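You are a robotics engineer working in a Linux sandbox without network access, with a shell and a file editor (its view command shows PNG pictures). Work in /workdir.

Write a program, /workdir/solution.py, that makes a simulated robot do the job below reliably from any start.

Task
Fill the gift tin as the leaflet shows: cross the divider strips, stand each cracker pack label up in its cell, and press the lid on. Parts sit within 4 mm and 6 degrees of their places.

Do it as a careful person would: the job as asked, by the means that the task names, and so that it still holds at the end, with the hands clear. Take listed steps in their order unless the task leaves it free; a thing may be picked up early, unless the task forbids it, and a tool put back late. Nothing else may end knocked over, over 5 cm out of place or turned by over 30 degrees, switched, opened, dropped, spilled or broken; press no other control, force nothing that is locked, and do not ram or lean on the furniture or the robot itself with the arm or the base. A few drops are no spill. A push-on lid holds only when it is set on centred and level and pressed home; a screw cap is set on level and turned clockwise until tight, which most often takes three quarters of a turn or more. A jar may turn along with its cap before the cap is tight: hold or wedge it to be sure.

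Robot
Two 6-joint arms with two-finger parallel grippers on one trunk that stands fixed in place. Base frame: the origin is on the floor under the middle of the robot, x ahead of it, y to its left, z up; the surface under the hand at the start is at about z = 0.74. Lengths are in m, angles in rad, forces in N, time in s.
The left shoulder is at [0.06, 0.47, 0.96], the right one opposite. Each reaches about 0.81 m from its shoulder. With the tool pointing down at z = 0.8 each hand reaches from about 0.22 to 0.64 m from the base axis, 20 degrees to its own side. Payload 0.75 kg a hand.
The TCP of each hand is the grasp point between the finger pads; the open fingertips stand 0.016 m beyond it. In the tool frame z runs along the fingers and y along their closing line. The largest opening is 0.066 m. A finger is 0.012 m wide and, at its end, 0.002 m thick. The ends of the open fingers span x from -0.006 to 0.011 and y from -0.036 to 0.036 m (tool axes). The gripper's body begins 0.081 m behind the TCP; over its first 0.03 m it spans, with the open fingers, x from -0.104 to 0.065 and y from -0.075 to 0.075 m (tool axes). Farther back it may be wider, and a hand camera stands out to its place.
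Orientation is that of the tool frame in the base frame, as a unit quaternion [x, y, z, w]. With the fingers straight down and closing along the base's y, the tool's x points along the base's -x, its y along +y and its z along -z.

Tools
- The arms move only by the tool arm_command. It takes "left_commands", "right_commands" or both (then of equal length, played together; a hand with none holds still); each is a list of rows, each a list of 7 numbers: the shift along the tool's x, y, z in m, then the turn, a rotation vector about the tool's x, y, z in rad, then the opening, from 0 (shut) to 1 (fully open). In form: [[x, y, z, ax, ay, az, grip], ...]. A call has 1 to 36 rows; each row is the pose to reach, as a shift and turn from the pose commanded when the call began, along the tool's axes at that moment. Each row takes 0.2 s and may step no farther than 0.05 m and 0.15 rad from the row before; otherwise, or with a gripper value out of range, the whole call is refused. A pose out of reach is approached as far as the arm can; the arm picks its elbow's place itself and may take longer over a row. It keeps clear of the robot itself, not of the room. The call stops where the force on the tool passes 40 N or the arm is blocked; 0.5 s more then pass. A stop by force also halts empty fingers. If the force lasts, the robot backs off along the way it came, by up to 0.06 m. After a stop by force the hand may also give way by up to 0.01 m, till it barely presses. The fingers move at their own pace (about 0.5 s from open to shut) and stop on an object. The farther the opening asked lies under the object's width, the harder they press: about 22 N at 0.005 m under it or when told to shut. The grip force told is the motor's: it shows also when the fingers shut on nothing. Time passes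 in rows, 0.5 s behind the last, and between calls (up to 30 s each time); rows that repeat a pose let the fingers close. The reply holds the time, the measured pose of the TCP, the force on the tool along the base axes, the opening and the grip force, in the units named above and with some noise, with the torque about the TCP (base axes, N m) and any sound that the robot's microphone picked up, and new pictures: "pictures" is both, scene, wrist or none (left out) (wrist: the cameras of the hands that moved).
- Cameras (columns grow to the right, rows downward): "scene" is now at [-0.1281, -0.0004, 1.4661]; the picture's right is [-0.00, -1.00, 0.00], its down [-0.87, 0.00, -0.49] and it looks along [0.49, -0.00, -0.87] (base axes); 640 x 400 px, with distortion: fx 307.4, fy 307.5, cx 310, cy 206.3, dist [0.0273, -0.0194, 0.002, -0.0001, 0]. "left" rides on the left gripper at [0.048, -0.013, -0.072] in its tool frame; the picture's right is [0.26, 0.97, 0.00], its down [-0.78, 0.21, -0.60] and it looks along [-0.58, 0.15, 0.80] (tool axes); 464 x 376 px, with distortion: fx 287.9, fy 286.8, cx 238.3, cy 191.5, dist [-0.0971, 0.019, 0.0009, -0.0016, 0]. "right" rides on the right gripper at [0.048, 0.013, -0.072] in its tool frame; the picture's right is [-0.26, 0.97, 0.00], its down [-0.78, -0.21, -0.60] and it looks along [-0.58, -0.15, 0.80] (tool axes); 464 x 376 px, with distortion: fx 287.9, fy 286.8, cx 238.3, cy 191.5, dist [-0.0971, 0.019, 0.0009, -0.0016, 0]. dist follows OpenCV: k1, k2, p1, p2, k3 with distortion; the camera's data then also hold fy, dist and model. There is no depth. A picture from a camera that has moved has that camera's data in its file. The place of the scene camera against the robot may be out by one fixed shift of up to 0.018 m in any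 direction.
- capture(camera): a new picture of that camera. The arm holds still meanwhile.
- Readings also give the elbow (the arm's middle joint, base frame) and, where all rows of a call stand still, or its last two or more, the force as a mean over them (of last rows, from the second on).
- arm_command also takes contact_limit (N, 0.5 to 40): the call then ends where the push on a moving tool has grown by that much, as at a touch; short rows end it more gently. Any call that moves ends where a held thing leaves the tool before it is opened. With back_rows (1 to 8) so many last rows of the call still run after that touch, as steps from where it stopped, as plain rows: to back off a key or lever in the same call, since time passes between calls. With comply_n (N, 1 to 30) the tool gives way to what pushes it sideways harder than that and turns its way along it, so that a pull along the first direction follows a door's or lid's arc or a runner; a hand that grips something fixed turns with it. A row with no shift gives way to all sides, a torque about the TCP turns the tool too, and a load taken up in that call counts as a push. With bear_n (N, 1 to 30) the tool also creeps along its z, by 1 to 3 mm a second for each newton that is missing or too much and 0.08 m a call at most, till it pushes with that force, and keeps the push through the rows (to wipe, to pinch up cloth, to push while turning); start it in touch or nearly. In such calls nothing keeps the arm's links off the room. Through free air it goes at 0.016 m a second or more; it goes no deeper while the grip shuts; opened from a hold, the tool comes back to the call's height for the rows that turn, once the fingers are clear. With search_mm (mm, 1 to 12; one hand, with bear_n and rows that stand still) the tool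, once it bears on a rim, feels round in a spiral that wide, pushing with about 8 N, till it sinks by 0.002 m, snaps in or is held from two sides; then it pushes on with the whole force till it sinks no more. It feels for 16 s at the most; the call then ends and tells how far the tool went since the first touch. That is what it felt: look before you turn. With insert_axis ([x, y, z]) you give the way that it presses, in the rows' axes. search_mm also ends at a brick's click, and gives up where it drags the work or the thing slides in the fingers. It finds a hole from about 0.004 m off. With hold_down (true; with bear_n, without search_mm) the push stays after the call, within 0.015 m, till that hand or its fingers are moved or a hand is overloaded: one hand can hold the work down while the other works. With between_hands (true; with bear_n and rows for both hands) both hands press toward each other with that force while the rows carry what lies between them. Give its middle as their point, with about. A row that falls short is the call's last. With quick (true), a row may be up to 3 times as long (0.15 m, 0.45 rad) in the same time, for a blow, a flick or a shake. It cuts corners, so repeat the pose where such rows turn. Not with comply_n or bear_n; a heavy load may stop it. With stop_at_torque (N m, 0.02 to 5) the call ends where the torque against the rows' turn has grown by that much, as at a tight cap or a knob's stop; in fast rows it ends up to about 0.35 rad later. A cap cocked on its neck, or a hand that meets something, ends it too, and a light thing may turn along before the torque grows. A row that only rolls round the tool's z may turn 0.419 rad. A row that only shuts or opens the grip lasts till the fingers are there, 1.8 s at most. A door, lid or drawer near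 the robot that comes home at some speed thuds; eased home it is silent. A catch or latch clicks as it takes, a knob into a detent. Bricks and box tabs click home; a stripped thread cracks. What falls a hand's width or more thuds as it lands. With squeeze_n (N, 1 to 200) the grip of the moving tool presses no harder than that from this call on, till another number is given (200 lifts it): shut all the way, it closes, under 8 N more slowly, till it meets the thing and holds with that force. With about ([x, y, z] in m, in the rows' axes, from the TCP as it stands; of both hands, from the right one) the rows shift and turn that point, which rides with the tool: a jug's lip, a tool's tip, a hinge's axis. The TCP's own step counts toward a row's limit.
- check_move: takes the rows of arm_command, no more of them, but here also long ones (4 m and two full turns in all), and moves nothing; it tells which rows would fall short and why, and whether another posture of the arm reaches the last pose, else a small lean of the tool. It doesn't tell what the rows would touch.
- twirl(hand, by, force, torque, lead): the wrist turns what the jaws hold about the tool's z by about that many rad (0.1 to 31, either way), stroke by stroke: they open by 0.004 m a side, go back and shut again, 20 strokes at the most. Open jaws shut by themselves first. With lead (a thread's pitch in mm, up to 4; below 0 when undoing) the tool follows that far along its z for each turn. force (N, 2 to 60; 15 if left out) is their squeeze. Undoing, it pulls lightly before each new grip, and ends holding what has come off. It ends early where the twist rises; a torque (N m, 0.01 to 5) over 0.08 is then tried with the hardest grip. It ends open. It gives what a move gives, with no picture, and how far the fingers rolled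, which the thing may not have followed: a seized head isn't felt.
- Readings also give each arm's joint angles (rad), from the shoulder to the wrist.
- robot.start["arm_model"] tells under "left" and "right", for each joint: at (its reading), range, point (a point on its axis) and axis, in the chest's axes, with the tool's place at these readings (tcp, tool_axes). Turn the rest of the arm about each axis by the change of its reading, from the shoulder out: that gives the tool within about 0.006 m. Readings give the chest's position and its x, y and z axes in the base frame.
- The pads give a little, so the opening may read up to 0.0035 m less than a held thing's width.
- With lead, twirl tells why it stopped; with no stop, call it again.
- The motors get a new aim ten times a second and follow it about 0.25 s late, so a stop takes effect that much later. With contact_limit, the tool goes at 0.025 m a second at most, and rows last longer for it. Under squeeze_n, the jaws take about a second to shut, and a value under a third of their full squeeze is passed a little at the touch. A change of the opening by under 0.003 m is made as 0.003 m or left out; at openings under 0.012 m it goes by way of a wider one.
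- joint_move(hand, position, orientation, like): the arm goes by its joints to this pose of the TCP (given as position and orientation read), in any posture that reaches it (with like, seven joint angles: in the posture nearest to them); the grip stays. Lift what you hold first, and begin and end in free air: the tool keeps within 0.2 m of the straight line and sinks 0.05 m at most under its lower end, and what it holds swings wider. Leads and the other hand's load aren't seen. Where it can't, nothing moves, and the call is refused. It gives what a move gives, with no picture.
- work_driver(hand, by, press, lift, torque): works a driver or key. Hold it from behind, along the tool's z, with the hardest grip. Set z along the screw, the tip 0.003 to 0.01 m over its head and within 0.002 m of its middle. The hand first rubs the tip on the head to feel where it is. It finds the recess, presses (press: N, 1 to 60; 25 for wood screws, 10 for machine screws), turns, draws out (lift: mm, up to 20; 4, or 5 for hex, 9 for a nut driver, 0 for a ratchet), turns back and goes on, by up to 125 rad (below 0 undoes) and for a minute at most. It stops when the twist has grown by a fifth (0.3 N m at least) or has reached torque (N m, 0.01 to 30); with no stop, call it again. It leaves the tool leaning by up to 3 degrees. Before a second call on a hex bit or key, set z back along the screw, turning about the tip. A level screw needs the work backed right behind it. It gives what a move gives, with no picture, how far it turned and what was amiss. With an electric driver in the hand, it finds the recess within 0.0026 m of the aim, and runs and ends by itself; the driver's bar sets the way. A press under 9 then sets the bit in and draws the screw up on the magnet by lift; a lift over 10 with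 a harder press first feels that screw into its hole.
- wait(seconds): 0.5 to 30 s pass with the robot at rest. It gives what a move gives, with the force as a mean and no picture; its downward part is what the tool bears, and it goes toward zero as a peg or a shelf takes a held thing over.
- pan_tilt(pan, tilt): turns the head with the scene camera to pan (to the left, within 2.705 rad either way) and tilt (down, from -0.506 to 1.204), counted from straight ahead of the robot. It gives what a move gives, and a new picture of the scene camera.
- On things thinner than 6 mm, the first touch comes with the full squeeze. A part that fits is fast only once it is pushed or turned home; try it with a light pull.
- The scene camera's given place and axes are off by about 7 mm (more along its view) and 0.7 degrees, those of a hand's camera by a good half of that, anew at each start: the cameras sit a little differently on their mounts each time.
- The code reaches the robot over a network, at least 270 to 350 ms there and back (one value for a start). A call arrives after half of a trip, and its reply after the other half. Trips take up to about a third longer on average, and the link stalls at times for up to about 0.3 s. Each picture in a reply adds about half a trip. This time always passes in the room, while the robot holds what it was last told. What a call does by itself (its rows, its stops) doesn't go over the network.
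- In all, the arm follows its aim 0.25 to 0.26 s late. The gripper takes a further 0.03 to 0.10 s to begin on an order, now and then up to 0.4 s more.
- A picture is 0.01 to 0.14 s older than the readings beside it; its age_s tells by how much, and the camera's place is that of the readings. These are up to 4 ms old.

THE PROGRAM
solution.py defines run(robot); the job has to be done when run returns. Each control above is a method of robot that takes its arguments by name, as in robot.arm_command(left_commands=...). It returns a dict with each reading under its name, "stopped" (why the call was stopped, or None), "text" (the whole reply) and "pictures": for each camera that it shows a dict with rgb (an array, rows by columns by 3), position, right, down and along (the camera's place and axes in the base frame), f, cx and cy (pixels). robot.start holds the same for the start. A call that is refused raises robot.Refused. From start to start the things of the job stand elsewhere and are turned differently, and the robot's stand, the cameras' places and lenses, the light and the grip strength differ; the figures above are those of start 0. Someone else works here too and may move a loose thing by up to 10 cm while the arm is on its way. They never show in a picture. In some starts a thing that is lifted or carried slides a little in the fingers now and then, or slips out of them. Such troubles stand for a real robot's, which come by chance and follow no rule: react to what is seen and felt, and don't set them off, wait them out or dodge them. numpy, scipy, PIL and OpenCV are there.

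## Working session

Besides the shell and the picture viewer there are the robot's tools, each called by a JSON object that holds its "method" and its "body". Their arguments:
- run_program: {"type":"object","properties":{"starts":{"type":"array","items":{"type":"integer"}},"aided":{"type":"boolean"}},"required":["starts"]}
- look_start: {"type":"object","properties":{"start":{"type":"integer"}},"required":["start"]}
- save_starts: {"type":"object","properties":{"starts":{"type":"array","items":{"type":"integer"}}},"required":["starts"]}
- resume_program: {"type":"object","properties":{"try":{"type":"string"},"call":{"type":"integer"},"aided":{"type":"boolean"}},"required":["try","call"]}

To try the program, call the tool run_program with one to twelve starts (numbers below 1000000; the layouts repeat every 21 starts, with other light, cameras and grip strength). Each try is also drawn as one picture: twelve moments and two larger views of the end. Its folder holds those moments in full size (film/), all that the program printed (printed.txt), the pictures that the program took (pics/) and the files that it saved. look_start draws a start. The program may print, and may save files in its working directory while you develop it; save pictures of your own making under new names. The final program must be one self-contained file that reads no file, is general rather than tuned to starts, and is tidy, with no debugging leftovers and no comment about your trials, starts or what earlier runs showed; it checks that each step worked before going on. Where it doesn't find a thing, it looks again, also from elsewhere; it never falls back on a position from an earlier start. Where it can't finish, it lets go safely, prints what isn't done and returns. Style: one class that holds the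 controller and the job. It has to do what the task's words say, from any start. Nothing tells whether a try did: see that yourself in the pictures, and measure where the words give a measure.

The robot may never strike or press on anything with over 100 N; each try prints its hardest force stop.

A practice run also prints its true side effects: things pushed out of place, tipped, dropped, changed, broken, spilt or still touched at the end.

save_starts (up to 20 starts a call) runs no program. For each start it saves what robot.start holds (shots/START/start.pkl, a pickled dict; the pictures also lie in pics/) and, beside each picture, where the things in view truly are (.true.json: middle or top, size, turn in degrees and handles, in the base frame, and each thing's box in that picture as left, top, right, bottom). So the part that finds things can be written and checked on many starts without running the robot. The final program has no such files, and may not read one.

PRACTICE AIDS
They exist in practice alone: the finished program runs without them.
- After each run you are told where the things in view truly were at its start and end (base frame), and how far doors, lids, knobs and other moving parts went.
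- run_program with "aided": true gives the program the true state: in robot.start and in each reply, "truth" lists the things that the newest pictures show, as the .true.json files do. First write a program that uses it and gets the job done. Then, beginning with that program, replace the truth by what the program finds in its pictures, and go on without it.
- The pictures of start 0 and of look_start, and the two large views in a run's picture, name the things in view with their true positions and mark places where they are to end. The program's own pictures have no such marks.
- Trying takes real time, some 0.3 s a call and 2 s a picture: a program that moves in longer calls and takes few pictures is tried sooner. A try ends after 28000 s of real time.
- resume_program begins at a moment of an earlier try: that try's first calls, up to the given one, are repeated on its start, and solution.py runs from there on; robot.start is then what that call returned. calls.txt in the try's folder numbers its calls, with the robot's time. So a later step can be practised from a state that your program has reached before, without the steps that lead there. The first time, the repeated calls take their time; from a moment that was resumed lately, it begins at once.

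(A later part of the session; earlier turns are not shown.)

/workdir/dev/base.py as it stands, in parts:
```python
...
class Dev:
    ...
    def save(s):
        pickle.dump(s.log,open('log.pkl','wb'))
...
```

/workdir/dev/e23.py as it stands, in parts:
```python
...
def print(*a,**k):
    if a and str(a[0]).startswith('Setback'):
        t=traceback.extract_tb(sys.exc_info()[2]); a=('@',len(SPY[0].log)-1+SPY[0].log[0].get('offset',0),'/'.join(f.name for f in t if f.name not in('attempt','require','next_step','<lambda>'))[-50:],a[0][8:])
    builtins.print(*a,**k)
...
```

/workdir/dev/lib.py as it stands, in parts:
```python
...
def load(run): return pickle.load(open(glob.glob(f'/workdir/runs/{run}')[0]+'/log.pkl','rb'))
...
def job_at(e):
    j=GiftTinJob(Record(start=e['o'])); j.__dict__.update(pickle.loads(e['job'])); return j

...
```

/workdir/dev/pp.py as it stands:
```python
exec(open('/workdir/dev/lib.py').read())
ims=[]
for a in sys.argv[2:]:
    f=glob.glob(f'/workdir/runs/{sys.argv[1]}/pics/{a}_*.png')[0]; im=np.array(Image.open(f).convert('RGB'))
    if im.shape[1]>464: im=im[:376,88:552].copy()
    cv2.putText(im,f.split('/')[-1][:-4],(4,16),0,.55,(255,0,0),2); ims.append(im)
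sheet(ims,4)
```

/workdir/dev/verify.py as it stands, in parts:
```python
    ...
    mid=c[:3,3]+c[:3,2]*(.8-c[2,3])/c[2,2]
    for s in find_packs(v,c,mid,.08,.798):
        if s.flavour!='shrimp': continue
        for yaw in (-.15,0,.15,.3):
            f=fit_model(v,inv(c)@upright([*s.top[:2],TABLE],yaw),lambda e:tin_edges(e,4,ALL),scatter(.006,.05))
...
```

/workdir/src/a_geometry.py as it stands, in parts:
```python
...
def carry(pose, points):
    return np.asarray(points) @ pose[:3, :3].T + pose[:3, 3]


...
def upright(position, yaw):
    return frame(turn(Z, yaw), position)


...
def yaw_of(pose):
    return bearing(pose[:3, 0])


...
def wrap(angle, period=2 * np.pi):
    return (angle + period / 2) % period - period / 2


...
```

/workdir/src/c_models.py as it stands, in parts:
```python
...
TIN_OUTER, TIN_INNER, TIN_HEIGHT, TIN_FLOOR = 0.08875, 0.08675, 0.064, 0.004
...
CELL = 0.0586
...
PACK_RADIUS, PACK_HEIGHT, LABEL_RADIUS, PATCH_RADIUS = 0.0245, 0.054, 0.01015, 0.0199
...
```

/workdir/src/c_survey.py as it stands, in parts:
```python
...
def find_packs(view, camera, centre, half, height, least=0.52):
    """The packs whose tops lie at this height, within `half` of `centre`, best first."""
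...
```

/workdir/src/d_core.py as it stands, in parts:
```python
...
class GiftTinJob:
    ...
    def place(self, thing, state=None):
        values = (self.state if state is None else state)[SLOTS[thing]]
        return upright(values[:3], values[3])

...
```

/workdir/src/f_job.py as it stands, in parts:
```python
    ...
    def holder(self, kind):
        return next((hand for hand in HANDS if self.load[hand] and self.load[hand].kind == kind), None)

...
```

{"method": "run_program", "body": {"starts": [506,508,515,520,507,514,509,511,519,521,522,523]}}

```text
start 506: the program ran to its end; ended at 1414 s after 459 calls; force stops 0; side effects: none; picture: runs/054_start506/film.png
truly, at the start (base frame, m): gift tin middle [0.484, 0.036, 0.772], turned -90.0 degrees; divider strip middle [0.502, -0.088, 0.765], turned 2.0 degrees; divider strip middle [0.503, -0.122, 0.765], turned 2.0 degrees; divider strip middle [0.504, -0.156, 0.765], turned 2.0 degrees; divider strip middle [0.505, -0.19, 0.765], turned 2.0 degrees; seaweed cracker pack middle [0.456, 0.184, 0.767], turned -112.0 degrees; soy cracker pack middle [0.708, 0.363, 0.767], turned 105.0 degrees; soy cracker pack middle [0.472, 0.326, 0.767], turned 49.0 degrees; soy cracker pack middle [0.658, 0.177, 0.767], turned -7.0 degrees; seaweed cracker pack middle [0.311, 0.073, 0.767], turned -180.0 degrees; shrimp cracker pack middle [0.609, 0.356, 0.767], turned 104.0 degrees; seaweed cracker pack middle [0.572, 0.182, 0.767], turned -167.0 degrees; seaweed cracker pack middle [0.643, 0.281, 0.767], turned -175.0 degrees; soy cracker pack middle [0.365, 0.238, 0.767], turned 138.0 degrees; tin lid middle [0.517, -0.341, 0.794], turned -82.0 degrees; strip rack middle [0.503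, -0.139, 0.749], turned -88.0 degrees
truly, at the end (base frame, m): gift tin middle [0.291, 0.007, 0.772], turned -90.0 degrees; tin lid middle [0.291, 0.007, 0.8], turned 0.0 degrees; thumb nut middle [0.48, 0.662, 0.817], turned -90.0 degrees; scorched heating bar middle [0.53, 0.505, 0.758], turned 0.0 degrees; lid block middle [0.517, -0.341, 0.77], turned -82.0 degrees; bar rest middle [0.53, 0.505, 0.746], turned 0.0 degrees; new heating bar middle [0.48, 0.78, 0.801], turned -90.0 degrees
The tin is filled and closed.

start 508: the program ran to its end; ended at 1512 s after 508 calls; force stops 0; side effects: none; picture: runs/054_start508/film.png
truly, at the start (base frame, m): gift tin middle [0.555, -0.091, 0.772], turned -89.0 degrees; divider strip middle [0.557, -0.22, 0.765], turned 1.0 degrees; divider strip middle [0.558, -0.254, 0.765], turned 1.0 degrees; divider strip middle [0.559, -0.288, 0.765], turned 1.0 degrees; divider strip middle [0.56, -0.322, 0.765], turned 1.0 degrees; seaweed cracker pack middle [0.224, -0.001, 0.767], turned -74.0 degrees; soy cracker pack middle [0.271, 0.289, 0.767], turned -143.0 degrees; soy cracker pack middle [0.414, 0.092, 0.767], turned -52.0 degrees; soy cracker pack middle [0.496, 0.074, 0.767], turned -12.0 degrees; seaweed cracker pack middle [0.374, 0.182, 0.767], turned -163.0 degrees; shrimp cracker pack middle [0.524, 0.313, 0.767], turned 69.0 degrees; seaweed cracker pack middle [0.576, 0.088, 0.767], turned 153.0 degrees; seaweed cracker pack middle [0.533, 0.195, 0.767], turned 176.0 degrees; soy cracker pack middle [0.711, 0.193, 0.767], turned -9.0 degrees; tin lid middle [0.489, -0.478, 0.794], turned -100.0 degrees; scorched heating bar middle [0.53, 0.405, 0.758], turned 0.0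 degrees
truly, at the end (base frame, m): gift tin middle [0.298, 0.006, 0.772], turned -90.0 degrees; tin lid middle [0.298, 0.006, 0.799], turned -90.0 degrees; thumb nut middle [0.48, 0.562, 0.817], turned -90.0 degrees; lid block middle [0.489, -0.478, 0.77], turned -100.0 degrees; new heating bar middle [0.48, 0.68, 0.801], turned -90.0 degrees; scorched heating bar middle [0.53, 0.405, 0.758], turned 0.0 degrees; bar rest middle [0.53, 0.405, 0.746], turned 0.0 degrees; press bar middle [0.599, 0.68, 0.908], turned to 100.0 degrees (shut 0.0, open 100.0); strip rack middle [0.559, -0.271, 0.749], turned -89.0 degrees
truly, parts that move: press bar turns from 0 (shut) to 100 (open) degrees: 100 at the start, 100 to 100 on the way, 100 at the end
The tin is filled and closed.

start 515: the program ran to its end; ended at 1571 s after 508 calls; force stops 0; side effects: none; picture: runs/054_start515/film.png
truly, at the start (base frame, m): gift tin middle [0.603, -0.132, 0.772], turned -95.0 degrees; divider strip middle [0.606, -0.267, 0.765], turned 2.0 degrees; divider strip middle [0.607, -0.301, 0.765], turned 2.0 degrees; divider strip middle [0.609, -0.335, 0.765], turned 2.0 degrees; divider strip middle [0.61, -0.369, 0.765], turned 2.0 degrees; seaweed cracker pack middle [0.415, -0.21, 0.767], turned -6.0 degrees; soy cracker pack middle [0.332, 0.178, 0.767], turned -81.0 degrees; soy cracker pack middle [0.704, 0.219, 0.767], turned 121.0 degrees; soy cracker pack middle [0.581, 0.247, 0.767], turned -7.0 degrees; seaweed cracker pack middle [0.609, 0.159, 0.767], turned -44.0 degrees; shrimp cracker pack middle [0.444, 0.206, 0.767], turned -153.0 degrees; seaweed cracker pack middle [0.413, -0.065, 0.767], turned -129.0 degrees; seaweed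 cracker pack middle [0.627, 0.078, 0.767], turned -169.0 degrees; soy cracker pack middle [0.286, -0.065, 0.767], turned -66.0 degrees; tin lid middle [0.542, -0.495, 0.794], turned -87.0 degrees; strip rack middle [0.608, -0.318, 0.749], turned -88.0 degrees
truly, at the end (base frame, m): gift tin middle [0.296, 0.004, 0.772], turned -92.0 degrees; tin lid middle [0.296, 0.004, 0.8], turned -3.0 degrees; thumb nut middle [0.53, 0.512, 0.817], turned -90.0 degrees; lid block middle [0.542, -0.495, 0.77], turned -87.0 degrees; new heating bar middle [0.53, 0.63, 0.801], turned -90.0 degrees; press bar middle [0.649, 0.63, 0.908], turned to 100.0 degrees (shut 0.0, open 100.0); scorched heating bar middle [0.58, 0.355, 0.758], turned 0.0 degrees; bar rest middle [0.58, 0.355, 0.746], turned 0.0 degrees
truly, parts that move: press bar turns from 0 (shut) to 100 (open) degrees: 100 at the start, 100 to 100 on the way, 100 at the end
The tin is filled and closed.

start 520: the program ran to its end; ended at 1694 s after 538 calls; force stops 0; side effects: none; picture: runs/054_start520/film.png
truly, at the start (base frame, m): gift tin middle [0.515, 0.144, 0.772], turned -87.0 degrees; divider strip middle [0.411, -0.008, 0.765], turned 12.0 degrees; divider strip middle [0.417, -0.042, 0.765], turned 12.0 degrees; divider strip middle [0.424, -0.075, 0.765], turned 12.0 degrees; divider strip middle [0.431, -0.108, 0.765], turned 12.0 degrees; seaweed cracker pack middle [0.262, 0.151, 0.767], turned 26.0 degrees; soy cracker pack middle [0.519, 0.35, 0.767], turned -128.0 degrees; soy cracker pack middle [0.567, 0.522, 0.767], turned -141.0 degrees; soy cracker pack middle [0.615, 0.303, 0.767], turned 45.0 degrees; seaweed cracker pack middle [0.658,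 0.165, 0.767], turned 2.0 degrees; shrimp cracker pack middle [0.255, 0.482, 0.767], turned -74.0 degrees; seaweed cracker pack middle [0.464, 0.476, 0.767], turned -3.0 degrees; seaweed cracker pack middle [0.343, 0.086, 0.767], turned 116.0 degrees; soy cracker pack middle [0.677, 0.464, 0.767], turned 143.0 degrees; tin lid middle [0.594, -0.286, 0.794], turned -53.0 degrees; strip rack middle [0.421, -0.058, 0.749], turned -78.0 degrees
truly, at the end (base frame, m): gift tin middle [0.299, 0.086, 0.772], turned -74.0 degrees; tin lid middle [0.299, 0.086, 0.799], turned 16.0 degrees; scorched heating bar middle [0.53, 0.605, 0.758], turned 0.0 degrees; bar rest middle [0.53, 0.605, 0.746], turned 0.0 degrees; thumb nut middle [0.48, 0.762, 0.817], turned -90.0 degrees; lid block middle [0.594, -0.286, 0.77], turned -53.0 degrees
Setback: a seaweed pack isn't where it was.
The tin is filled and closed.

start 507: the program ran to its end; ended at 1502 s after 501 calls; force stops 0; side effects: none; picture: runs/054_start507/film.png
truly, at the start (base frame, m): gift tin middle [0.51, -0.07, 0.772], turned -90.0 degrees; divider strip middle [0.427, -0.237, 0.765], turned -1.0 degrees; divider strip middle [0.427, -0.271, 0.765], turned -1.0 degrees; divider strip middle [0.426, -0.305, 0.765], turned -1.0 degrees; divider strip middle [0.425, -0.339, 0.765], turned -1.0 degrees; seaweed cracker pack middle [0.478, 0.191, 0.767], turned -2.0 degrees; soy cracker pack middle [0.409, 0.274, 0.767], turned -112.0 degrees; soy cracker pack middle [0.335, -0.027, 0.767], turned 130.0 degrees; soy cracker pack middle [0.626, -0.221, 0.767], turned -98.0 degrees; seaweed cracker pack middle [0.378, 0.131, 0.767], turned 151.0 degrees; shrimp cracker pack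 middle [0.748, 0.263, 0.767], turned -170.0 degrees; seaweed cracker pack middle [0.625, 0.085, 0.767], turned -106.0 degrees; seaweed cracker pack middle [0.578, 0.208, 0.767], turned 135.0 degrees; soy cracker pack middle [0.672, 0.173, 0.767], turned 175.0 degrees; tin lid middle [0.426, -0.494, 0.794], turned -69.0 degrees; strip rack middle [0.426, -0.288, 0.749], turned -91.0 degrees
truly, at the end (base frame, m): gift tin middle [0.289, 0.01, 0.772], turned -91.0 degrees; tin lid middle [0.289, 0.01, 0.799], turned 89.0 degrees; thumb nut middle [0.48, 0.562, 0.817], turned -90.0 degrees; lid block middle [0.426, -0.494, 0.77], turned -69.0 degrees; new heating bar middle [0.48, 0.68, 0.801], turned -90.0 degrees; strip rack middle [0.426, -0.288, 0.749], turned -91.0 degrees; scorched heating bar middle [0.53, 0.405, 0.758], turned 0.0 degrees; bar rest middle [0.53, 0.405, 0.746], turned 0.0 degrees; press bar middle [0.599, 0.68, 0.908], turned to 100.0 degrees (shut 0.0, open 100.0)
truly, parts that move: press bar turns from 0 (shut) to 100 (open) degrees: 100 at the start, 100 to 100 on the way, 100 at the end
Setback: the tin isn't where it was.
The tin is filled and closed.

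start 514: the program ran to its end; ended at 1508 s after 504 calls; force stops 0; side effects: none; picture: runs/054_start514/film.png
truly, at the start (base frame, m): gift tin middle [0.497, -0.066, 0.772], turned -87.0 degrees; divider strip middle [0.395, -0.199, 0.765], turned 8.0 degrees; divider strip middle [0.4, -0.233, 0.765], turned 8.0 degrees; divider strip middle [0.405, -0.266, 0.765], turned 8.0 degrees; divider strip middle [0.41, -0.3, 0.765], turned 8.0 degrees; seaweed cracker pack middle [0.336, -0.018, 0.767], turned -15.0 degrees; soy cracker pack middle [0.357, 0.07, 0.767], turned -106.0 degrees; soy cracker pack middle [0.606, 0.299, 0.767], turned 42.0 degrees; soy cracker pack middle [0.395, 0.164, 0.767], turned 10.0 degrees; seaweed cracker pack middle [0.542, 0.094, 0.767], turned -104.0 degrees; shrimp cracker pack middle [0.308, 0.185, 0.767], turned 3.0 degrees; seaweed cracker pack middle [0.411, 0.286, 0.767], turned 71.0 degrees; seaweed cracker pack middle [0.495, 0.282, 0.767], turned -128.0 degrees; soy cracker pack middle [0.652, 0.01, 0.767], turned -167.0 degrees; tin lid middle [0.461, -0.465, 0.794], turned -82.0 degrees; strip rack middle [0.403, -0.249, 0.749], turned -82.0 degrees
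truly, at the end (base frame, m): gift tin middle [0.293, 0.005, 0.772], turned -98.0 degrees; tin lid middle [0.293, 0.005, 0.799], turned -9.0 degrees; thumb nut middle [0.48, 0.562, 0.817], turned -90.0 degrees; lid block middle [0.461, -0.465, 0.77], turned -82.0 degrees; new heating bar middle [0.48, 0.68, 0.801], turned -90.0 degrees; scorched heating bar middle [0.53, 0.405, 0.758], turned 0.0 degrees; bar rest middle [0.53, 0.405, 0.746], turned 0.0 degrees; strip rack middle [0.403, -0.249, 0.749], turned -82.0 degrees; press bar middle [0.599, 0.68, 0.908], turned to 100.0 degrees (shut 0.0, open 100.0)
truly, parts that move: press bar turns from 0 (shut) to 100 (open) degrees: 100 at the start, 100 to 100 on the way, 100 at the end
The tin is filled and closed.

start 509: the program ran to its end; ended at 1410 s after 464 calls; force stops 0; side effects: none; picture: runs/054_start509/film.png
truly, at the start (base frame, m): gift tin middle [0.378, -0.005, 0.772], turned -93.0 degrees; divider strip middle [0.52, -0.135, 0.765], turned 4.0 degrees; divider strip middle [0.522, -0.169, 0.765], turned 4.0 degrees; divider strip middle [0.524, -0.203, 0.765], turned 4.0 degrees; divider strip middle [0.526, -0.237, 0.765], turned 4.0 degrees; seaweed cracker pack middle [0.597, -0.071, 0.767], turned -61.0 degrees; soy cracker pack middle [0.527, 0.188, 0.767], turned 48.0 degrees; soy cracker pack middle [0.34, 0.201, 0.767], turned 139.0 degrees; soy cracker pack middle [0.433, 0.182, 0.767], turned 23.0 degrees; seaweed cracker pack middle [0.386, 0.294, 0.767], turned -110.0 degrees; shrimp cracker pack middle [0.52, 0.103, 0.767], turned 107.0 degrees; seaweed cracker pack middle [0.712, 0.239, 0.767], turned 156.0 degrees; seaweed cracker pack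 middle [0.648, 0.132, 0.767], turned -179.0 degrees; soy cracker pack middle [0.631, 0.282, 0.767], turned 13.0 degrees; tin lid middle [0.392, -0.387, 0.794], turned -61.0 degrees; strip rack middle [0.523, -0.186, 0.749], turned -86.0 degrees
truly, at the end (base frame, m): gift tin middle [0.297, 0.01, 0.772], turned -90.0 degrees; tin lid middle [0.297, 0.01, 0.799], turned -90.0 degrees; lid block middle [0.392, -0.387, 0.77], turned -61.0 degrees; thumb nut middle [0.48, 0.662, 0.817], turned -90.0 degrees; scorched heating bar middle [0.53, 0.505, 0.758], turned 0.0 degrees; bar rest middle [0.53, 0.505, 0.746], turned 0.0 degrees; new heating bar middle [0.48, 0.78, 0.801], turned -90.0 degrees
The tin is filled and closed.

start 511: the program ran to its end; ended at 1632 s after 544 calls; force stops 0; side effects: none; picture: runs/054_start511/film.png
truly, at the start (base frame, m): gift tin middle [0.564, -0.071, 0.772], turned -14.0 degrees; divider strip middle [0.499, -0.209, 0.765], turned -1.0 degrees; divider strip middle [0.499, -0.243, 0.765], turned -1.0 degrees; divider strip middle [0.499, -0.277, 0.765], turned -1.0 degrees; divider strip middle [0.498, -0.311, 0.765], turned -1.0 degrees; seaweed cracker pack middle [0.529, 0.152, 0.767], turned 14.0 degrees; soy cracker pack middle [0.324, 0.254, 0.767], turned 67.0 degrees; soy cracker pack middle [0.433, 0.24, 0.767], turned 179.0 degrees; soy cracker pack middle [0.558, 0.234, 0.767], turned -159.0 degrees; seaweed cracker pack middle [0.418, 0.094, 0.767], turned -63.0 degrees; shrimp cracker pack middle [0.432, 0.321, 0.767], turned -93.0 degrees; seaweed cracker pack middle [0.36, -0.1, 0.767], turned 146.0 degrees; seaweed cracker pack middle [0.671, 0.252, 0.767], turned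 54.0 degrees; soy cracker pack middle [0.391, 0.011, 0.767], turned 149.0 degrees; tin lid middle [0.507, -0.459, 0.794], turned -84.0 degrees; scorched heating bar middle [0.53, 0.405, 0.758], turned 0.0 degrees
truly, at the end (base frame, m): gift tin middle [0.292, 0.004, 0.772], turned -2.0 degrees; tin lid middle [0.292, 0.003, 0.8], turned -2.0 degrees; thumb nut middle [0.48, 0.562, 0.817], turned -90.0 degrees; lid block middle [0.507, -0.459, 0.77], turned -84.0 degrees; new heating bar middle [0.48, 0.68, 0.801], turned -90.0 degrees; scorched heating bar middle [0.53, 0.405, 0.758], turned 0.0 degrees; bar rest middle [0.53, 0.405, 0.746], turned 0.0 degrees; press bar middle [0.599, 0.68, 0.908], turned to 100.0 degrees (shut 0.0, open 100.0); strip rack middle [0.499, -0.261, 0.749], turned -91.0 degrees
truly, parts that move: press bar turns from 0 (shut) to 100 (open) degrees: 100 at the start, 100 to 100 on the way, 100 at the end
Setback: a soy pack isn't where it was.
The tin is filled and closed.

start 519: the program ran to its end; ended at 1444 s after 473 calls; force stops 0; side effects: none; picture: runs/054_start519/film.png
truly, at the start (base frame, m): gift tin middle [0.602, -0.048, 0.772], turned 90.0 degrees; divider strip middle [0.56, -0.164, 0.765], turned 0.0 degrees; divider strip middle [0.56, -0.198, 0.765], turned 0.0 degrees; divider strip middle [0.56, -0.232, 0.765], turned 0.0 degrees; divider strip middle [0.56, -0.266, 0.765], turned 0.0 degrees; seaweed cracker pack middle [0.41, 0.018, 0.767], turned -81.0 degrees; soy cracker pack middle [0.371, 0.375, 0.767], turned 164.0 degrees; soy cracker pack middle [0.322, 0.105, 0.767], turned -102.0 degrees; soy cracker pack middle [0.431, 0.157, 0.767], turned 15.0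 degrees; seaweed cracker pack middle [0.625, 0.133, 0.767], turned 160.0 degrees; shrimp cracker pack middle [0.57, 0.229, 0.767], turned 71.0 degrees; seaweed cracker pack middle [0.429, 0.274, 0.767], turned -53.0 degrees; seaweed cracker pack middle [0.599, 0.344, 0.767], turned 73.0 degrees; soy cracker pack middle [0.724, 0.176, 0.767], turned 0.0 degrees; tin lid middle [0.481, -0.396, 0.794], turned -100.0 degrees; scorched heating bar middle [0.58, 0.455, 0.758], turned 0.0 degrees
truly, at the end (base frame, m): gift tin middle [0.289, 0.011, 0.772], turned 91.0 degrees; tin lid middle [0.289, 0.011, 0.8], turned -89.0 degrees; lid block middle [0.481, -0.396, 0.77], turned -100.0 degrees; thumb nut middle [0.53, 0.612, 0.817], turned -90.0 degrees; scorched heating bar middle [0.58, 0.455, 0.758], turned 0.0 degrees; bar rest middle [0.58, 0.455, 0.746], turned 0.0 degrees; new heating bar middle [0.53, 0.73, 0.801], turned -90.0 degrees
The tin is filled and closed.

start 521: the program ran to its end; ended at 1442 s after 484 calls; force stops 0; side effects: none; picture: runs/054_start521/film.png
truly, at the start (base frame, m): gift tin middle [0.481, -0.042, 0.772], turned -89.0 degrees; divider strip middle [0.563, -0.185, 0.765], turned -19.0 degrees; divider strip middle [0.552, -0.218, 0.765], turned -19.0 degrees; divider strip middle [0.541, -0.25, 0.765], turned -19.0 degrees; divider strip middle [0.53, -0.282, 0.765], turned -19.0 degrees; seaweed cracker pack middle [0.482, 0.156, 0.767], turned 37.0 degrees; soy cracker pack middle [0.262, 0.138, 0.767], turned -76.0 degrees; soy cracker pack middle [0.706, 0.207, 0.767], turned -112.0 degrees; soy cracker pack middle [0.272, -0.053, 0.767], turned -55.0 degrees; seaweed cracker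 pack middle [0.4, 0.336, 0.767], turned -89.0 degrees; shrimp cracker pack middle [0.582, 0.215, 0.767], turned 19.0 degrees; seaweed cracker pack middle [0.653, -0.071, 0.767], turned -24.0 degrees; seaweed cracker pack middle [0.624, 0.111, 0.767], turned 117.0 degrees; soy cracker pack middle [0.552, 0.32, 0.767], turned 17.0 degrees; tin lid middle [0.453, -0.446, 0.794], turned -86.0 degrees; strip rack middle [0.547, -0.234, 0.749], turned -109.0 degrees
truly, at the end (base frame, m): gift tin middle [0.297, 0.008, 0.772], turned -92.0 degrees; tin lid middle [0.297, 0.008, 0.8], turned -92.0 degrees; thumb nut middle [0.48, 0.562, 0.817], turned -90.0 degrees; lid block middle [0.453, -0.446, 0.77], turned -86.0 degrees; new heating bar middle [0.48, 0.68, 0.801], turned -90.0 degrees; scorched heating bar middle [0.53, 0.405, 0.758], turned 0.0 degrees; bar rest middle [0.53, 0.405, 0.746], turned 0.0 degrees; press bar middle [0.599, 0.68, 0.908], turned to 100.0 degrees (shut 0.0, open 100.0)
truly, parts that move: press bar turns from 0 (shut) to 100 (open) degrees: 100 at the start, 100 to 100 on the way, 100 at the end
The tin is filled and closed.

start 522: the program ran to its end; ended at 1280 s after 417 calls; force stops 0; side effects: none; picture: runs/054_start522/film.png
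truly, at the start (base frame, m): gift tin middle [0.51, 0.03, 0.772], turned -90.0 degrees; divider strip middle [0.534, -0.098, 0.765], turned -6.0 degrees; divider strip middle [0.53, -0.131, 0.765], turned -6.0 degrees; divider strip middle [0.527, -0.165, 0.765], turned -6.0 degrees; divider strip middle [0.523, -0.199, 0.765], turned -6.0 degrees; seaweed cracker pack middle [0.302, 0.214, 0.767], turned 163.0 degrees; soy cracker pack middle [0.435, 0.186, 0.767], turned 94.0 degrees; soy cracker pack middle [0.64, 0.401, 0.767], turned 67.0 degrees; soy cracker pack middle [0.526, 0.27, 0.767], turned 141.0 degrees; seaweed cracker pack middle [0.352, 0.334, 0.767], turned 68.0 degrees; shrimp cracker pack middle [0.51, 0.391, 0.767], turned 123.0 degrees; seaweed cracker pack middle [0.616, 0.17, 0.767], turned 131.0 degrees; seaweed cracker pack middle [0.431, 0.331, 0.767], turned 82.0 degrees; soy cracker pack middle [0.675, 0.048, 0.767], turned -87.0 degrees; tin lid middle [0.569, -0.35, 0.794], turned -109.0 degrees; strip rack middle [0.529, -0.148, 0.749], turned -96.0 degrees
truly, at the end (base frame, m): gift tin middle [0.292, 0.01, 0.772], turned -90.0 degrees; tin lid middle [0.292, 0.009, 0.8], turned -90.0 degrees; thumb nut middle [0.48, 0.662, 0.817], turned -90.0 degrees; scorched heating bar middle [0.53, 0.505, 0.758], turned 0.0 degrees; bar rest middle [0.53, 0.505, 0.746], turned 0.0 degrees; lid block middle [0.569, -0.35, 0.77], turned -109.0 degrees; new heating bar middle [0.48, 0.78, 0.801], turned -90.0 degrees
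The tin is filled and closed.

start 523: the program ran to its end; ended at 1474 s after 476 calls; force stops 0; side effects: none; picture: runs/054_start523/film.png
truly, at the start (base frame, m): gift tin middle [0.51, -0.02, 0.772], turned -90.0 degrees; divider strip middle [0.513, -0.157, 0.765], turned 18.0 degrees; divider strip middle [0.523, -0.19, 0.765], turned 18.0 degrees; divider strip middle [0.534, -0.222, 0.765], turned 18.0 degrees; divider strip middle [0.544, -0.255, 0.765], turned 18.0 degrees; seaweed cracker pack middle [0.465, 0.354, 0.767], turned 105.0 degrees; soy cracker pack middle [0.288, 0.164, 0.767], turned -21.0 degrees; soy cracker pack middle [0.515, 0.235, 0.767], turned -84.0 degrees; soy cracker pack middle [0.548, 0.161, 0.767], turned -3.0 degrees; seaweed cracker pack middle [0.364, 0.311, 0.767], turned -116.0 degrees; shrimp cracker pack middle [0.426, 0.12, 0.767], turned 101.0 degrees; seaweed cracker pack middle [0.664, -0.046, 0.767], turned -4.0 degrees; seaweed cracker pack middle [0.685, 0.254, 0.767], turned -5.0 degrees; soy cracker pack middle [0.639, 0.377, 0.767], turned -3.0 degrees; tin lid middle [0.48, -0.451, 0.794], turned -121.0 degrees; scorched heating bar middle [0.53, 0.455, 0.758], turned 0.0 degrees
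truly, at the end (base frame, m): gift tin middle [0.29, 0.011, 0.772], turned -90.0 degrees; tin lid middle [0.29, 0.011, 0.799], turned -90.0 degrees; thumb nut middle [0.48, 0.612, 0.817], turned -90.0 degrees; lid block middle [0.48, -0.451, 0.77], turned -121.0 degrees; scorched heating bar middle [0.53, 0.455, 0.758], turned 0.0 degrees; bar rest middle [0.53, 0.455, 0.746], turned 0.0 degrees; new heating bar middle [0.48, 0.73, 0.801], turned -90.0 degrees; press bar middle [0.599, 0.73, 0.908], turned to 100.0 degrees (shut 0.0, open 100.0)
truly, parts that move: press bar turns from 0 (shut) to 100 (open) degrees: 100 at the start, 100 to 100 on the way, 100 at the end
Setback: a seaweed pack isn't where it was.
The tin is filled and closed.
```

```bash
cd /workdir; python3 - <<'E'
s=open('/workdir/dev/verify.py').read()
s=s.replace("        if s.flavour!='shrimp': continue\n","")
s=s.replace("    for s in find_packs(v,c,mid,.08,.798):","    for s in find_packs(v,c,mid,.1,.798)+[Record(top=mid+[a,b,0]) for a in (-.02,0,.02) for b in (-.02,0,.02)]:")
open('/workdir/dev/verify.py','w').write(s)
E
time python3 dev/verify.py '054_*'
```

```text
start506 459_left.png tin fit 0.97 pack offsets mm [0.9 0.6 1.6 0.5 1.  2.6 1.5 1.3 0.4]
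start507 495_left.png tin fit 0.87 pack offsets mm [0.7 2.2 1.3 0.5 0.7 0.5 0.4 1.1 1.1]
start508 511_left.png tin fit 0.86 pack offsets mm [1.  0.5 0.6 0.4 0.6 3.6 0.5 0.6 0.2]
start509 466_left.png tin fit 0.92 pack offsets mm [1.6 1.  2.2 0.2 1.4 0.8 0.2 0.7 0.3]
start511 547_left.png tin fit 0.91 pack offsets mm [1.  0.9 0.4 0.5 0.3 0.4 0.7 1.7 1.3]
start514 507_left.png tin fit 0.94 pack offsets mm [0.3 0.5 0.5 0.7 0.5 0.5 0.7 1.1 0.5]
start515 507_left.png tin fit 0.85 pack offsets mm [0.7 1.3 3.6 1.8 1.2 1.  1.5 1.4 1.7]
start519 482_left.png tin fit 0.89 pack offsets mm [1.2 0.9 1.3 0.3 0.3 0.8 0.7 0.6 0.3]
start520 535_left.png tin fit 0.78 pack offsets mm [2.3 1.2 1.2 0.4 1.3 2.4 0.8 1.1 1.9]
start521 486_left.png tin fit 0.91 pack offsets mm [0.9 0.3 1.  0.4 1.7 0.5 0.2 0.2 0.8]
start522 425_left.png tin fit 0.91 pack offsets mm [0.9 0.6 0.8 0.7 1.4 1.8 0.5 0.6 1. ]
start523 488_left.png tin fit 1.00 pack offsets mm [0.6 1.2 1.1 1.5 0.6 0.7 0.4 0.4 0.7]
real	1m2.750s
user	2m1.202s
sys	0m1.725s
```

View /workdir/tmp/a.png

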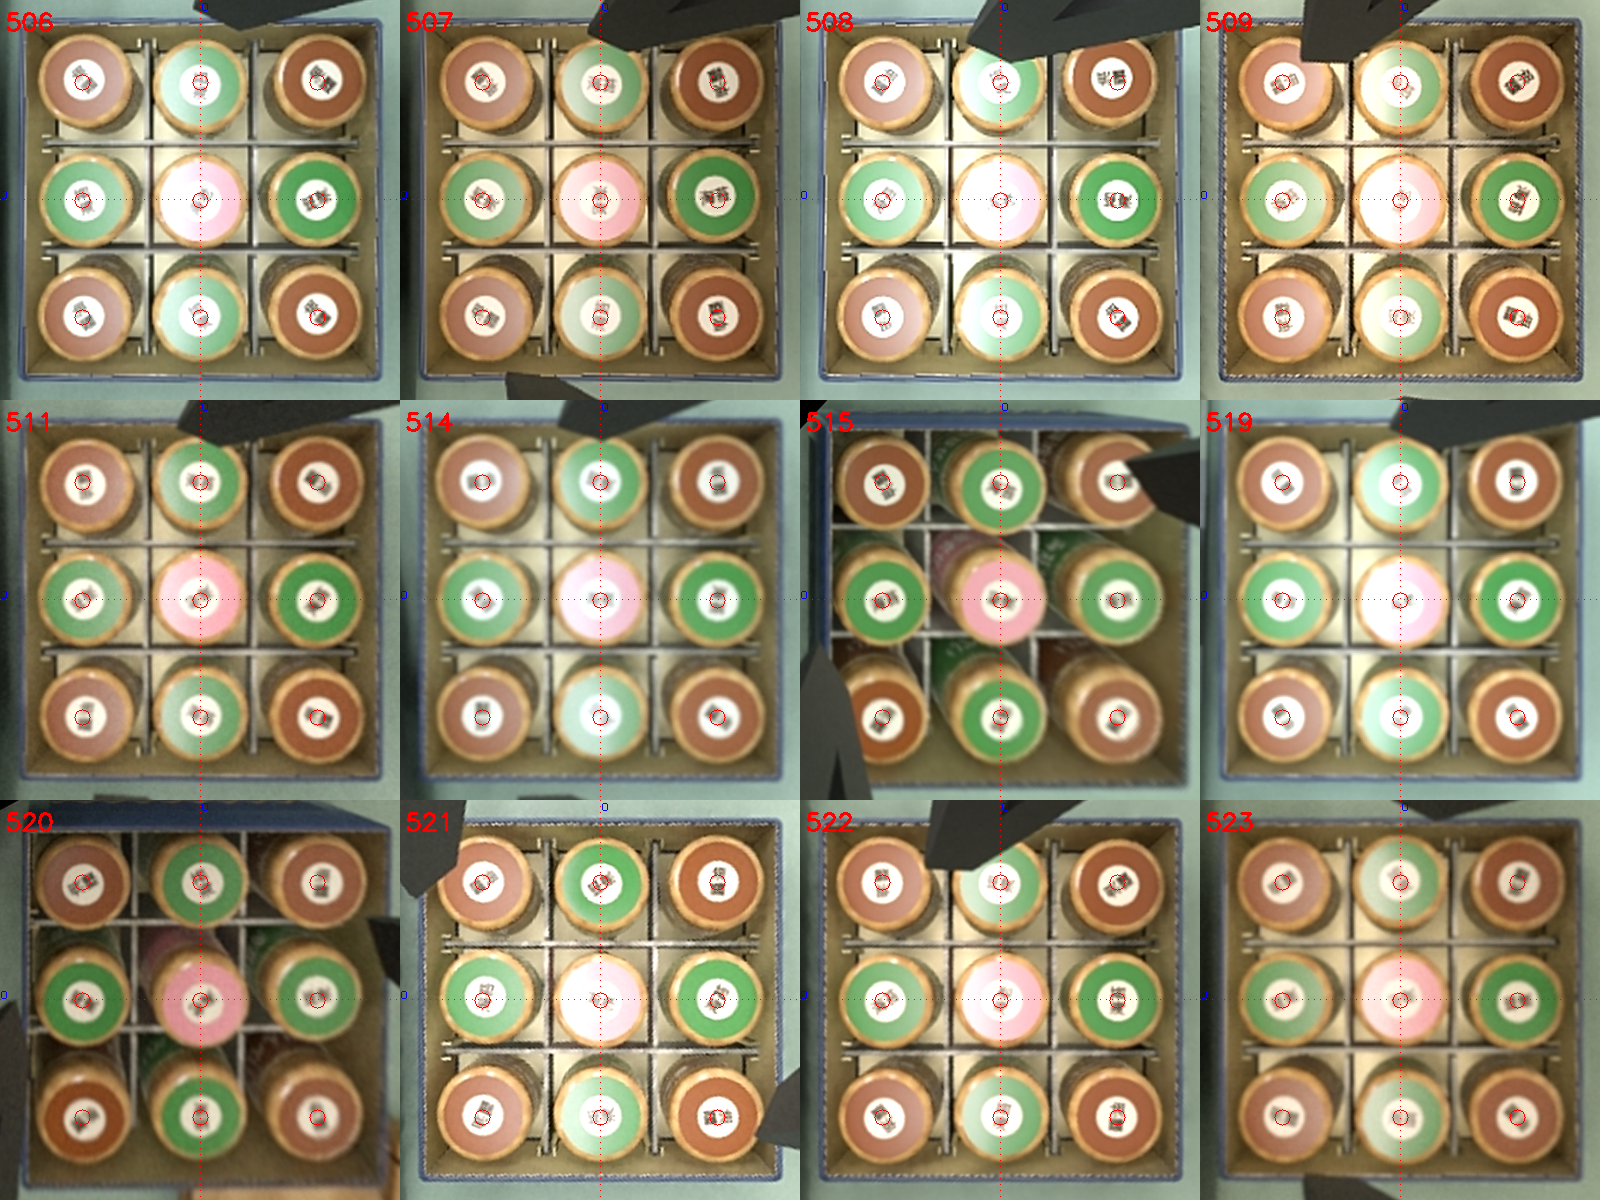

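```bash
cd /workdir; ls runs/054_start508/pics | grep png | tail -32 | tr '\n' ' '; cat > dev/offs.py <<'E'
exec(open('/workdir/dev/lib.py').read())
rows=[]
for f in sorted(glob.glob('/workdir/runs/0[3-5]*/log.pkl')):
    L=pickle.load(open(f,'rb')); seen={}
    for n,e in enumerate(L):
        tr=(e['o'].get('truth') or []) if e['o'].get('pictures') else []
        T=[t for t in tr if 'gift' in t['name']]
        if not T or 'lower_pack' in e['tag'] and 'check_pack' in e['tag']: continue
        T=upright(T[0]['centre'],wrap(np.radians(T[0]['yaw']),np.pi/2))
        for t in tr:
            p=carry(inv(T),t['centre'])
            if 'pack' in t['name'] and np.abs(p[:2]).max()<.09 and p[2]<.002 and t['tilt']<10:
                c=np.rint(p[:2]/CELL); seen[tuple(c)]=(p[:2]-c*CELL)*1000
    rows+=[(abs(c[0])+abs(c[1]),norm(v),*c,*v,int(f.split('/')[-2][:3]),int(f.split('/')[-2].split('start')[1])) for c,v in seen.items()]
R=np.array(rows)
for k in (0,1,2):
    r=R[R[:,0]==k]; print(k,len(r),np.percentile(r[:,1],[50,90,97,99,100]))
print(R[R[:,1]>2.6])
for c in ((1,1),(1,-1),(-1,1),(-1,-1)):
    r=R[(R[:,2]==c[0])&(R[:,3]==c[1])]; print(c,r[:,4:6].mean(0),r[:,4:6].std(0))
E
python3 dev/offs.py
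```

```text
384_left.png 390_left.png 400_left.png 403_left.png 405_left.png 410_left.png 423_left.png 426_left.png 428_left.png 433_left.png 443_left.png 446_left.png 448_left.png 450_left.png 455_left.png 468_left.png 472_left.png 475_left.png 488_left.png 491_left.png 493_left.png 499_left.png 507_left.png 511_left.png 514_right.png 516_right.png 524_left.png 527_left.png 530_left.png 543_left.png 551_left.png 564_left.png 0 78 [1.   1.41 2.   2.05 2.24]
1 307 [1.08 1.89 2.12 2.59 4.6 ]
2 299 [0.85 1.91 2.63 3.03 4.44]
[[  1.     4.6    0.     1.     0.    -4.6   30.     2.  ]
 [  2.     4.44   1.     1.    -2.6   -3.6   30.     3.  ]
 [  2.     3.94   1.    -1.    -3.6    1.6   30.     3.  ]
 [  2.     2.66   1.     1.    -2.59  -0.61  30.     7.  ]
 [  2.     2.96  -1.     1.    -2.42  -1.7   30.     7.  ]
 [  2.     3.02   1.    -1.    -1.61   2.55  30.     7.  ]
 [  2.     2.78  -1.     1.    -1.4    2.4   33.    27.  ]
 [  2.     2.63   1.    -1.    -2.6   -0.4   33.    47.  ]
 [  2.     2.63   1.    -1.    -2.6   -0.4   36.    47.  ]
 [  2.     2.63   1.    -1.    -2.6   -0.4   37.    47.  ]
 [  2.     2.63   1.    -1.    -2.6   -0.4   38.    47.  ]
 [  2.     2.63   1.    -1.    -2.6   -0.4   39.    47.  ]
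 [  2.     2.88  -1.    -1.    -2.4    1.6   40.    23.  ]
 [  2.     3.41  -1.     1.    -2.47   2.34  40.    40.  ]
 [  2.     2.67   1.     1.    -2.6   -0.6   40.    55.  ]
 [  1.     3.08   1.     0.    -0.64   3.01  41.   108.  ]]
(1, 1) [-0.2   0.03] [0.88 1.06]
(1, -1) [-0.48 -0.03] [1.05 0.8 ]
(-1, 1) [-0.25  0.21] [0.97 0.98]
(-1, -1) [ 0.18 -0.19] [0.72 0.88]
```

```bash
cd /workdir; python3 dev/pp.py 054_start508 410 423 433 443 455 468 499 507
```

```text
(no output)
```

View /workdir/tmp/a.png

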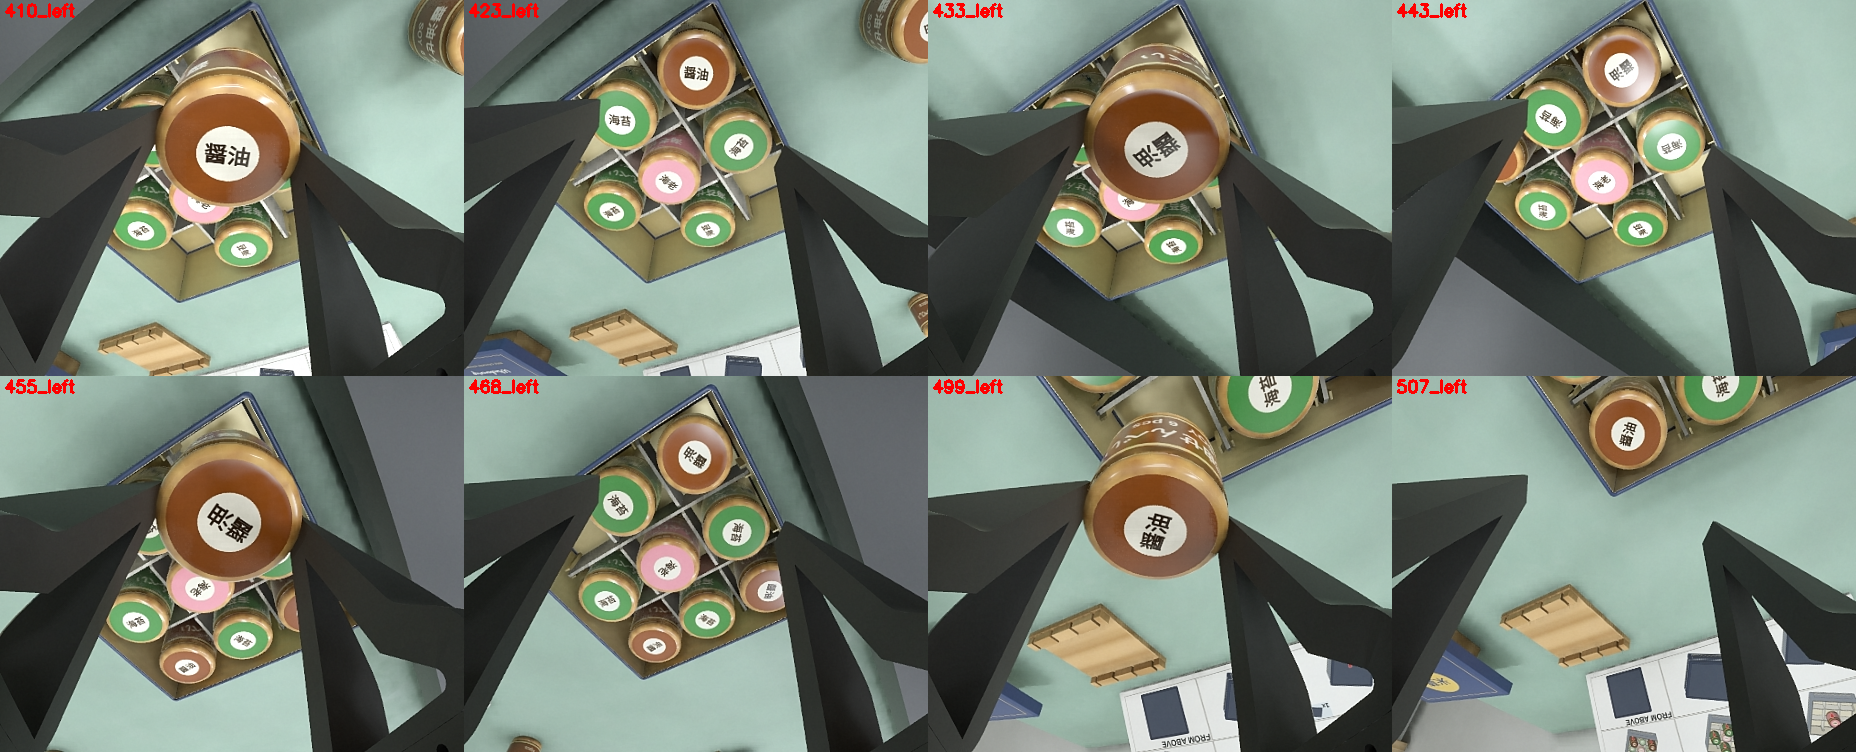

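```bash
cd /workdir; cat > dev/offs2.py <<'E'
exec(open('/workdir/dev/lib.py').read())
rows=[]
for f in sorted(glob.glob('/workdir/runs/0[3-5]*/log.pkl')):
    run=int(f.split('/')[-2][:3])
    if run<33: continue
    L=pickle.load(open(f,'rb')); last=None
    for n,e in enumerate(L):
        if 'job' not in e: continue
        if e['tag'].endswith('lower_pack/let_go/squeeze'):
            j=job_at(e); h=j.holder('pack'); P=j.tool(h)@j.load[h].pose; last=(h,j.load[h].pose,P,j.tool(h),j.place('tin'))
        tr=(e['o'].get('truth') or []) if e['o'].get('pictures') else []
        T=[t for t in tr if 'gift' in t['name']]
        if not T or not last: continue
        h,held,P,tool,tin=last; c=np.rint(carry(inv(tin),P[:3,3])[:2]/CELL); aim=carry(inv(tin),P[:3,3])
        T=upright(T[0]['centre'],yaw_of(tin)+wrap(np.radians(T[0]['yaw'])-yaw_of(tin),np.pi/2))
        for t in tr:
            p=carry(inv(T),t['centre'])
            if 'pack' in t['name'] and norm(p[:2]-c*CELL)<.01 and p[2]<.002:
                d=T[:3,:2]@(p[:2]-c*CELL)*1000; y=tool[:3,1]; x=np.cross(y,-Z)
                rows.append((abs(c).sum(),np.arcsin(tool[2,0]),(aim[2]-TIN_FLOOR-PACK_HEIGHT)*1000,norm(d),d@x,d@y,norm(aim[:2]-c*CELL)*1000,h=='left')); last=None; break
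R=np.array(rows); np.save('/workdir/tmp/R.npy',R)
for corner in (0,1):
  for lo,hi in ((-1,-.4),(-.4,-.17),(-.17,-.05),(-.05,.05),(.05,.17),(.17,.4),(.4,1)):
    r=R[((R[:,0]==2)==corner)&(R[:,1]>lo)&(R[:,1]<=hi)]
    if len(r): print(corner,lo,hi,len(r),'h %.0f'%r[:,2].mean(),'off',np.percentile(r[:,3],[50,90,100]),'mean',r[:,4:6].mean(0),'sd',r[:,4:6].std(0),'aim %.1f'%r[:,6].mean())
E
python3 dev/offs2.py
```

```text
0 -0.4 -0.17 32 h 2 off [1.07 1.74 2.11] mean [0.06 0.31] sd [0.74 0.71] aim 0.6
0 -0.17 -0.05 20 h 2 off [1.3  1.89 1.89] mean [0.54 0.08] sd [0.98 0.65] aim 0.6
0 -0.05 0.05 214 h 2 off [1.06 1.89 3.42] mean [0.24 0.03] sd [0.89 0.79] aim 0.6
0 0.05 0.17 1 h 2 off [1.41 1.41 1.41] mean [0.57 1.29] sd [0. 0.] aim 0.7
0 0.4 1 28 h 2 off [0.6  1.94 2.79] mean [-0.58 -0.  ] sd [0.96 0.61] aim 0.5
1 -0.4 -0.17 34 h 14 off [0.8  2.3  2.86] mean [-0.1  -0.15] sd [0.88 0.88] aim 0.7
1 -0.17 -0.05 30 h 14 off [0.84 1.71 2.77] mean [-0.03 -0.05] sd [0.86 0.87] aim 0.7
1 -0.05 0.05 101 h 13 off [0.75 1.65 2.67] mean [ 0.4  -0.11] sd [0.76 0.75] aim 0.5
1 0.05 0.17 47 h 12 off [0.75 1.75 3.7 ] mean [ 0.3 -0. ] sd [0.79 0.91] aim 0.6
1 0.4 1 17 h 11 off [1.48 1.82 2.51] mean [-0.2  -0.15] sd [1.18 0.85] aim 0.5
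```

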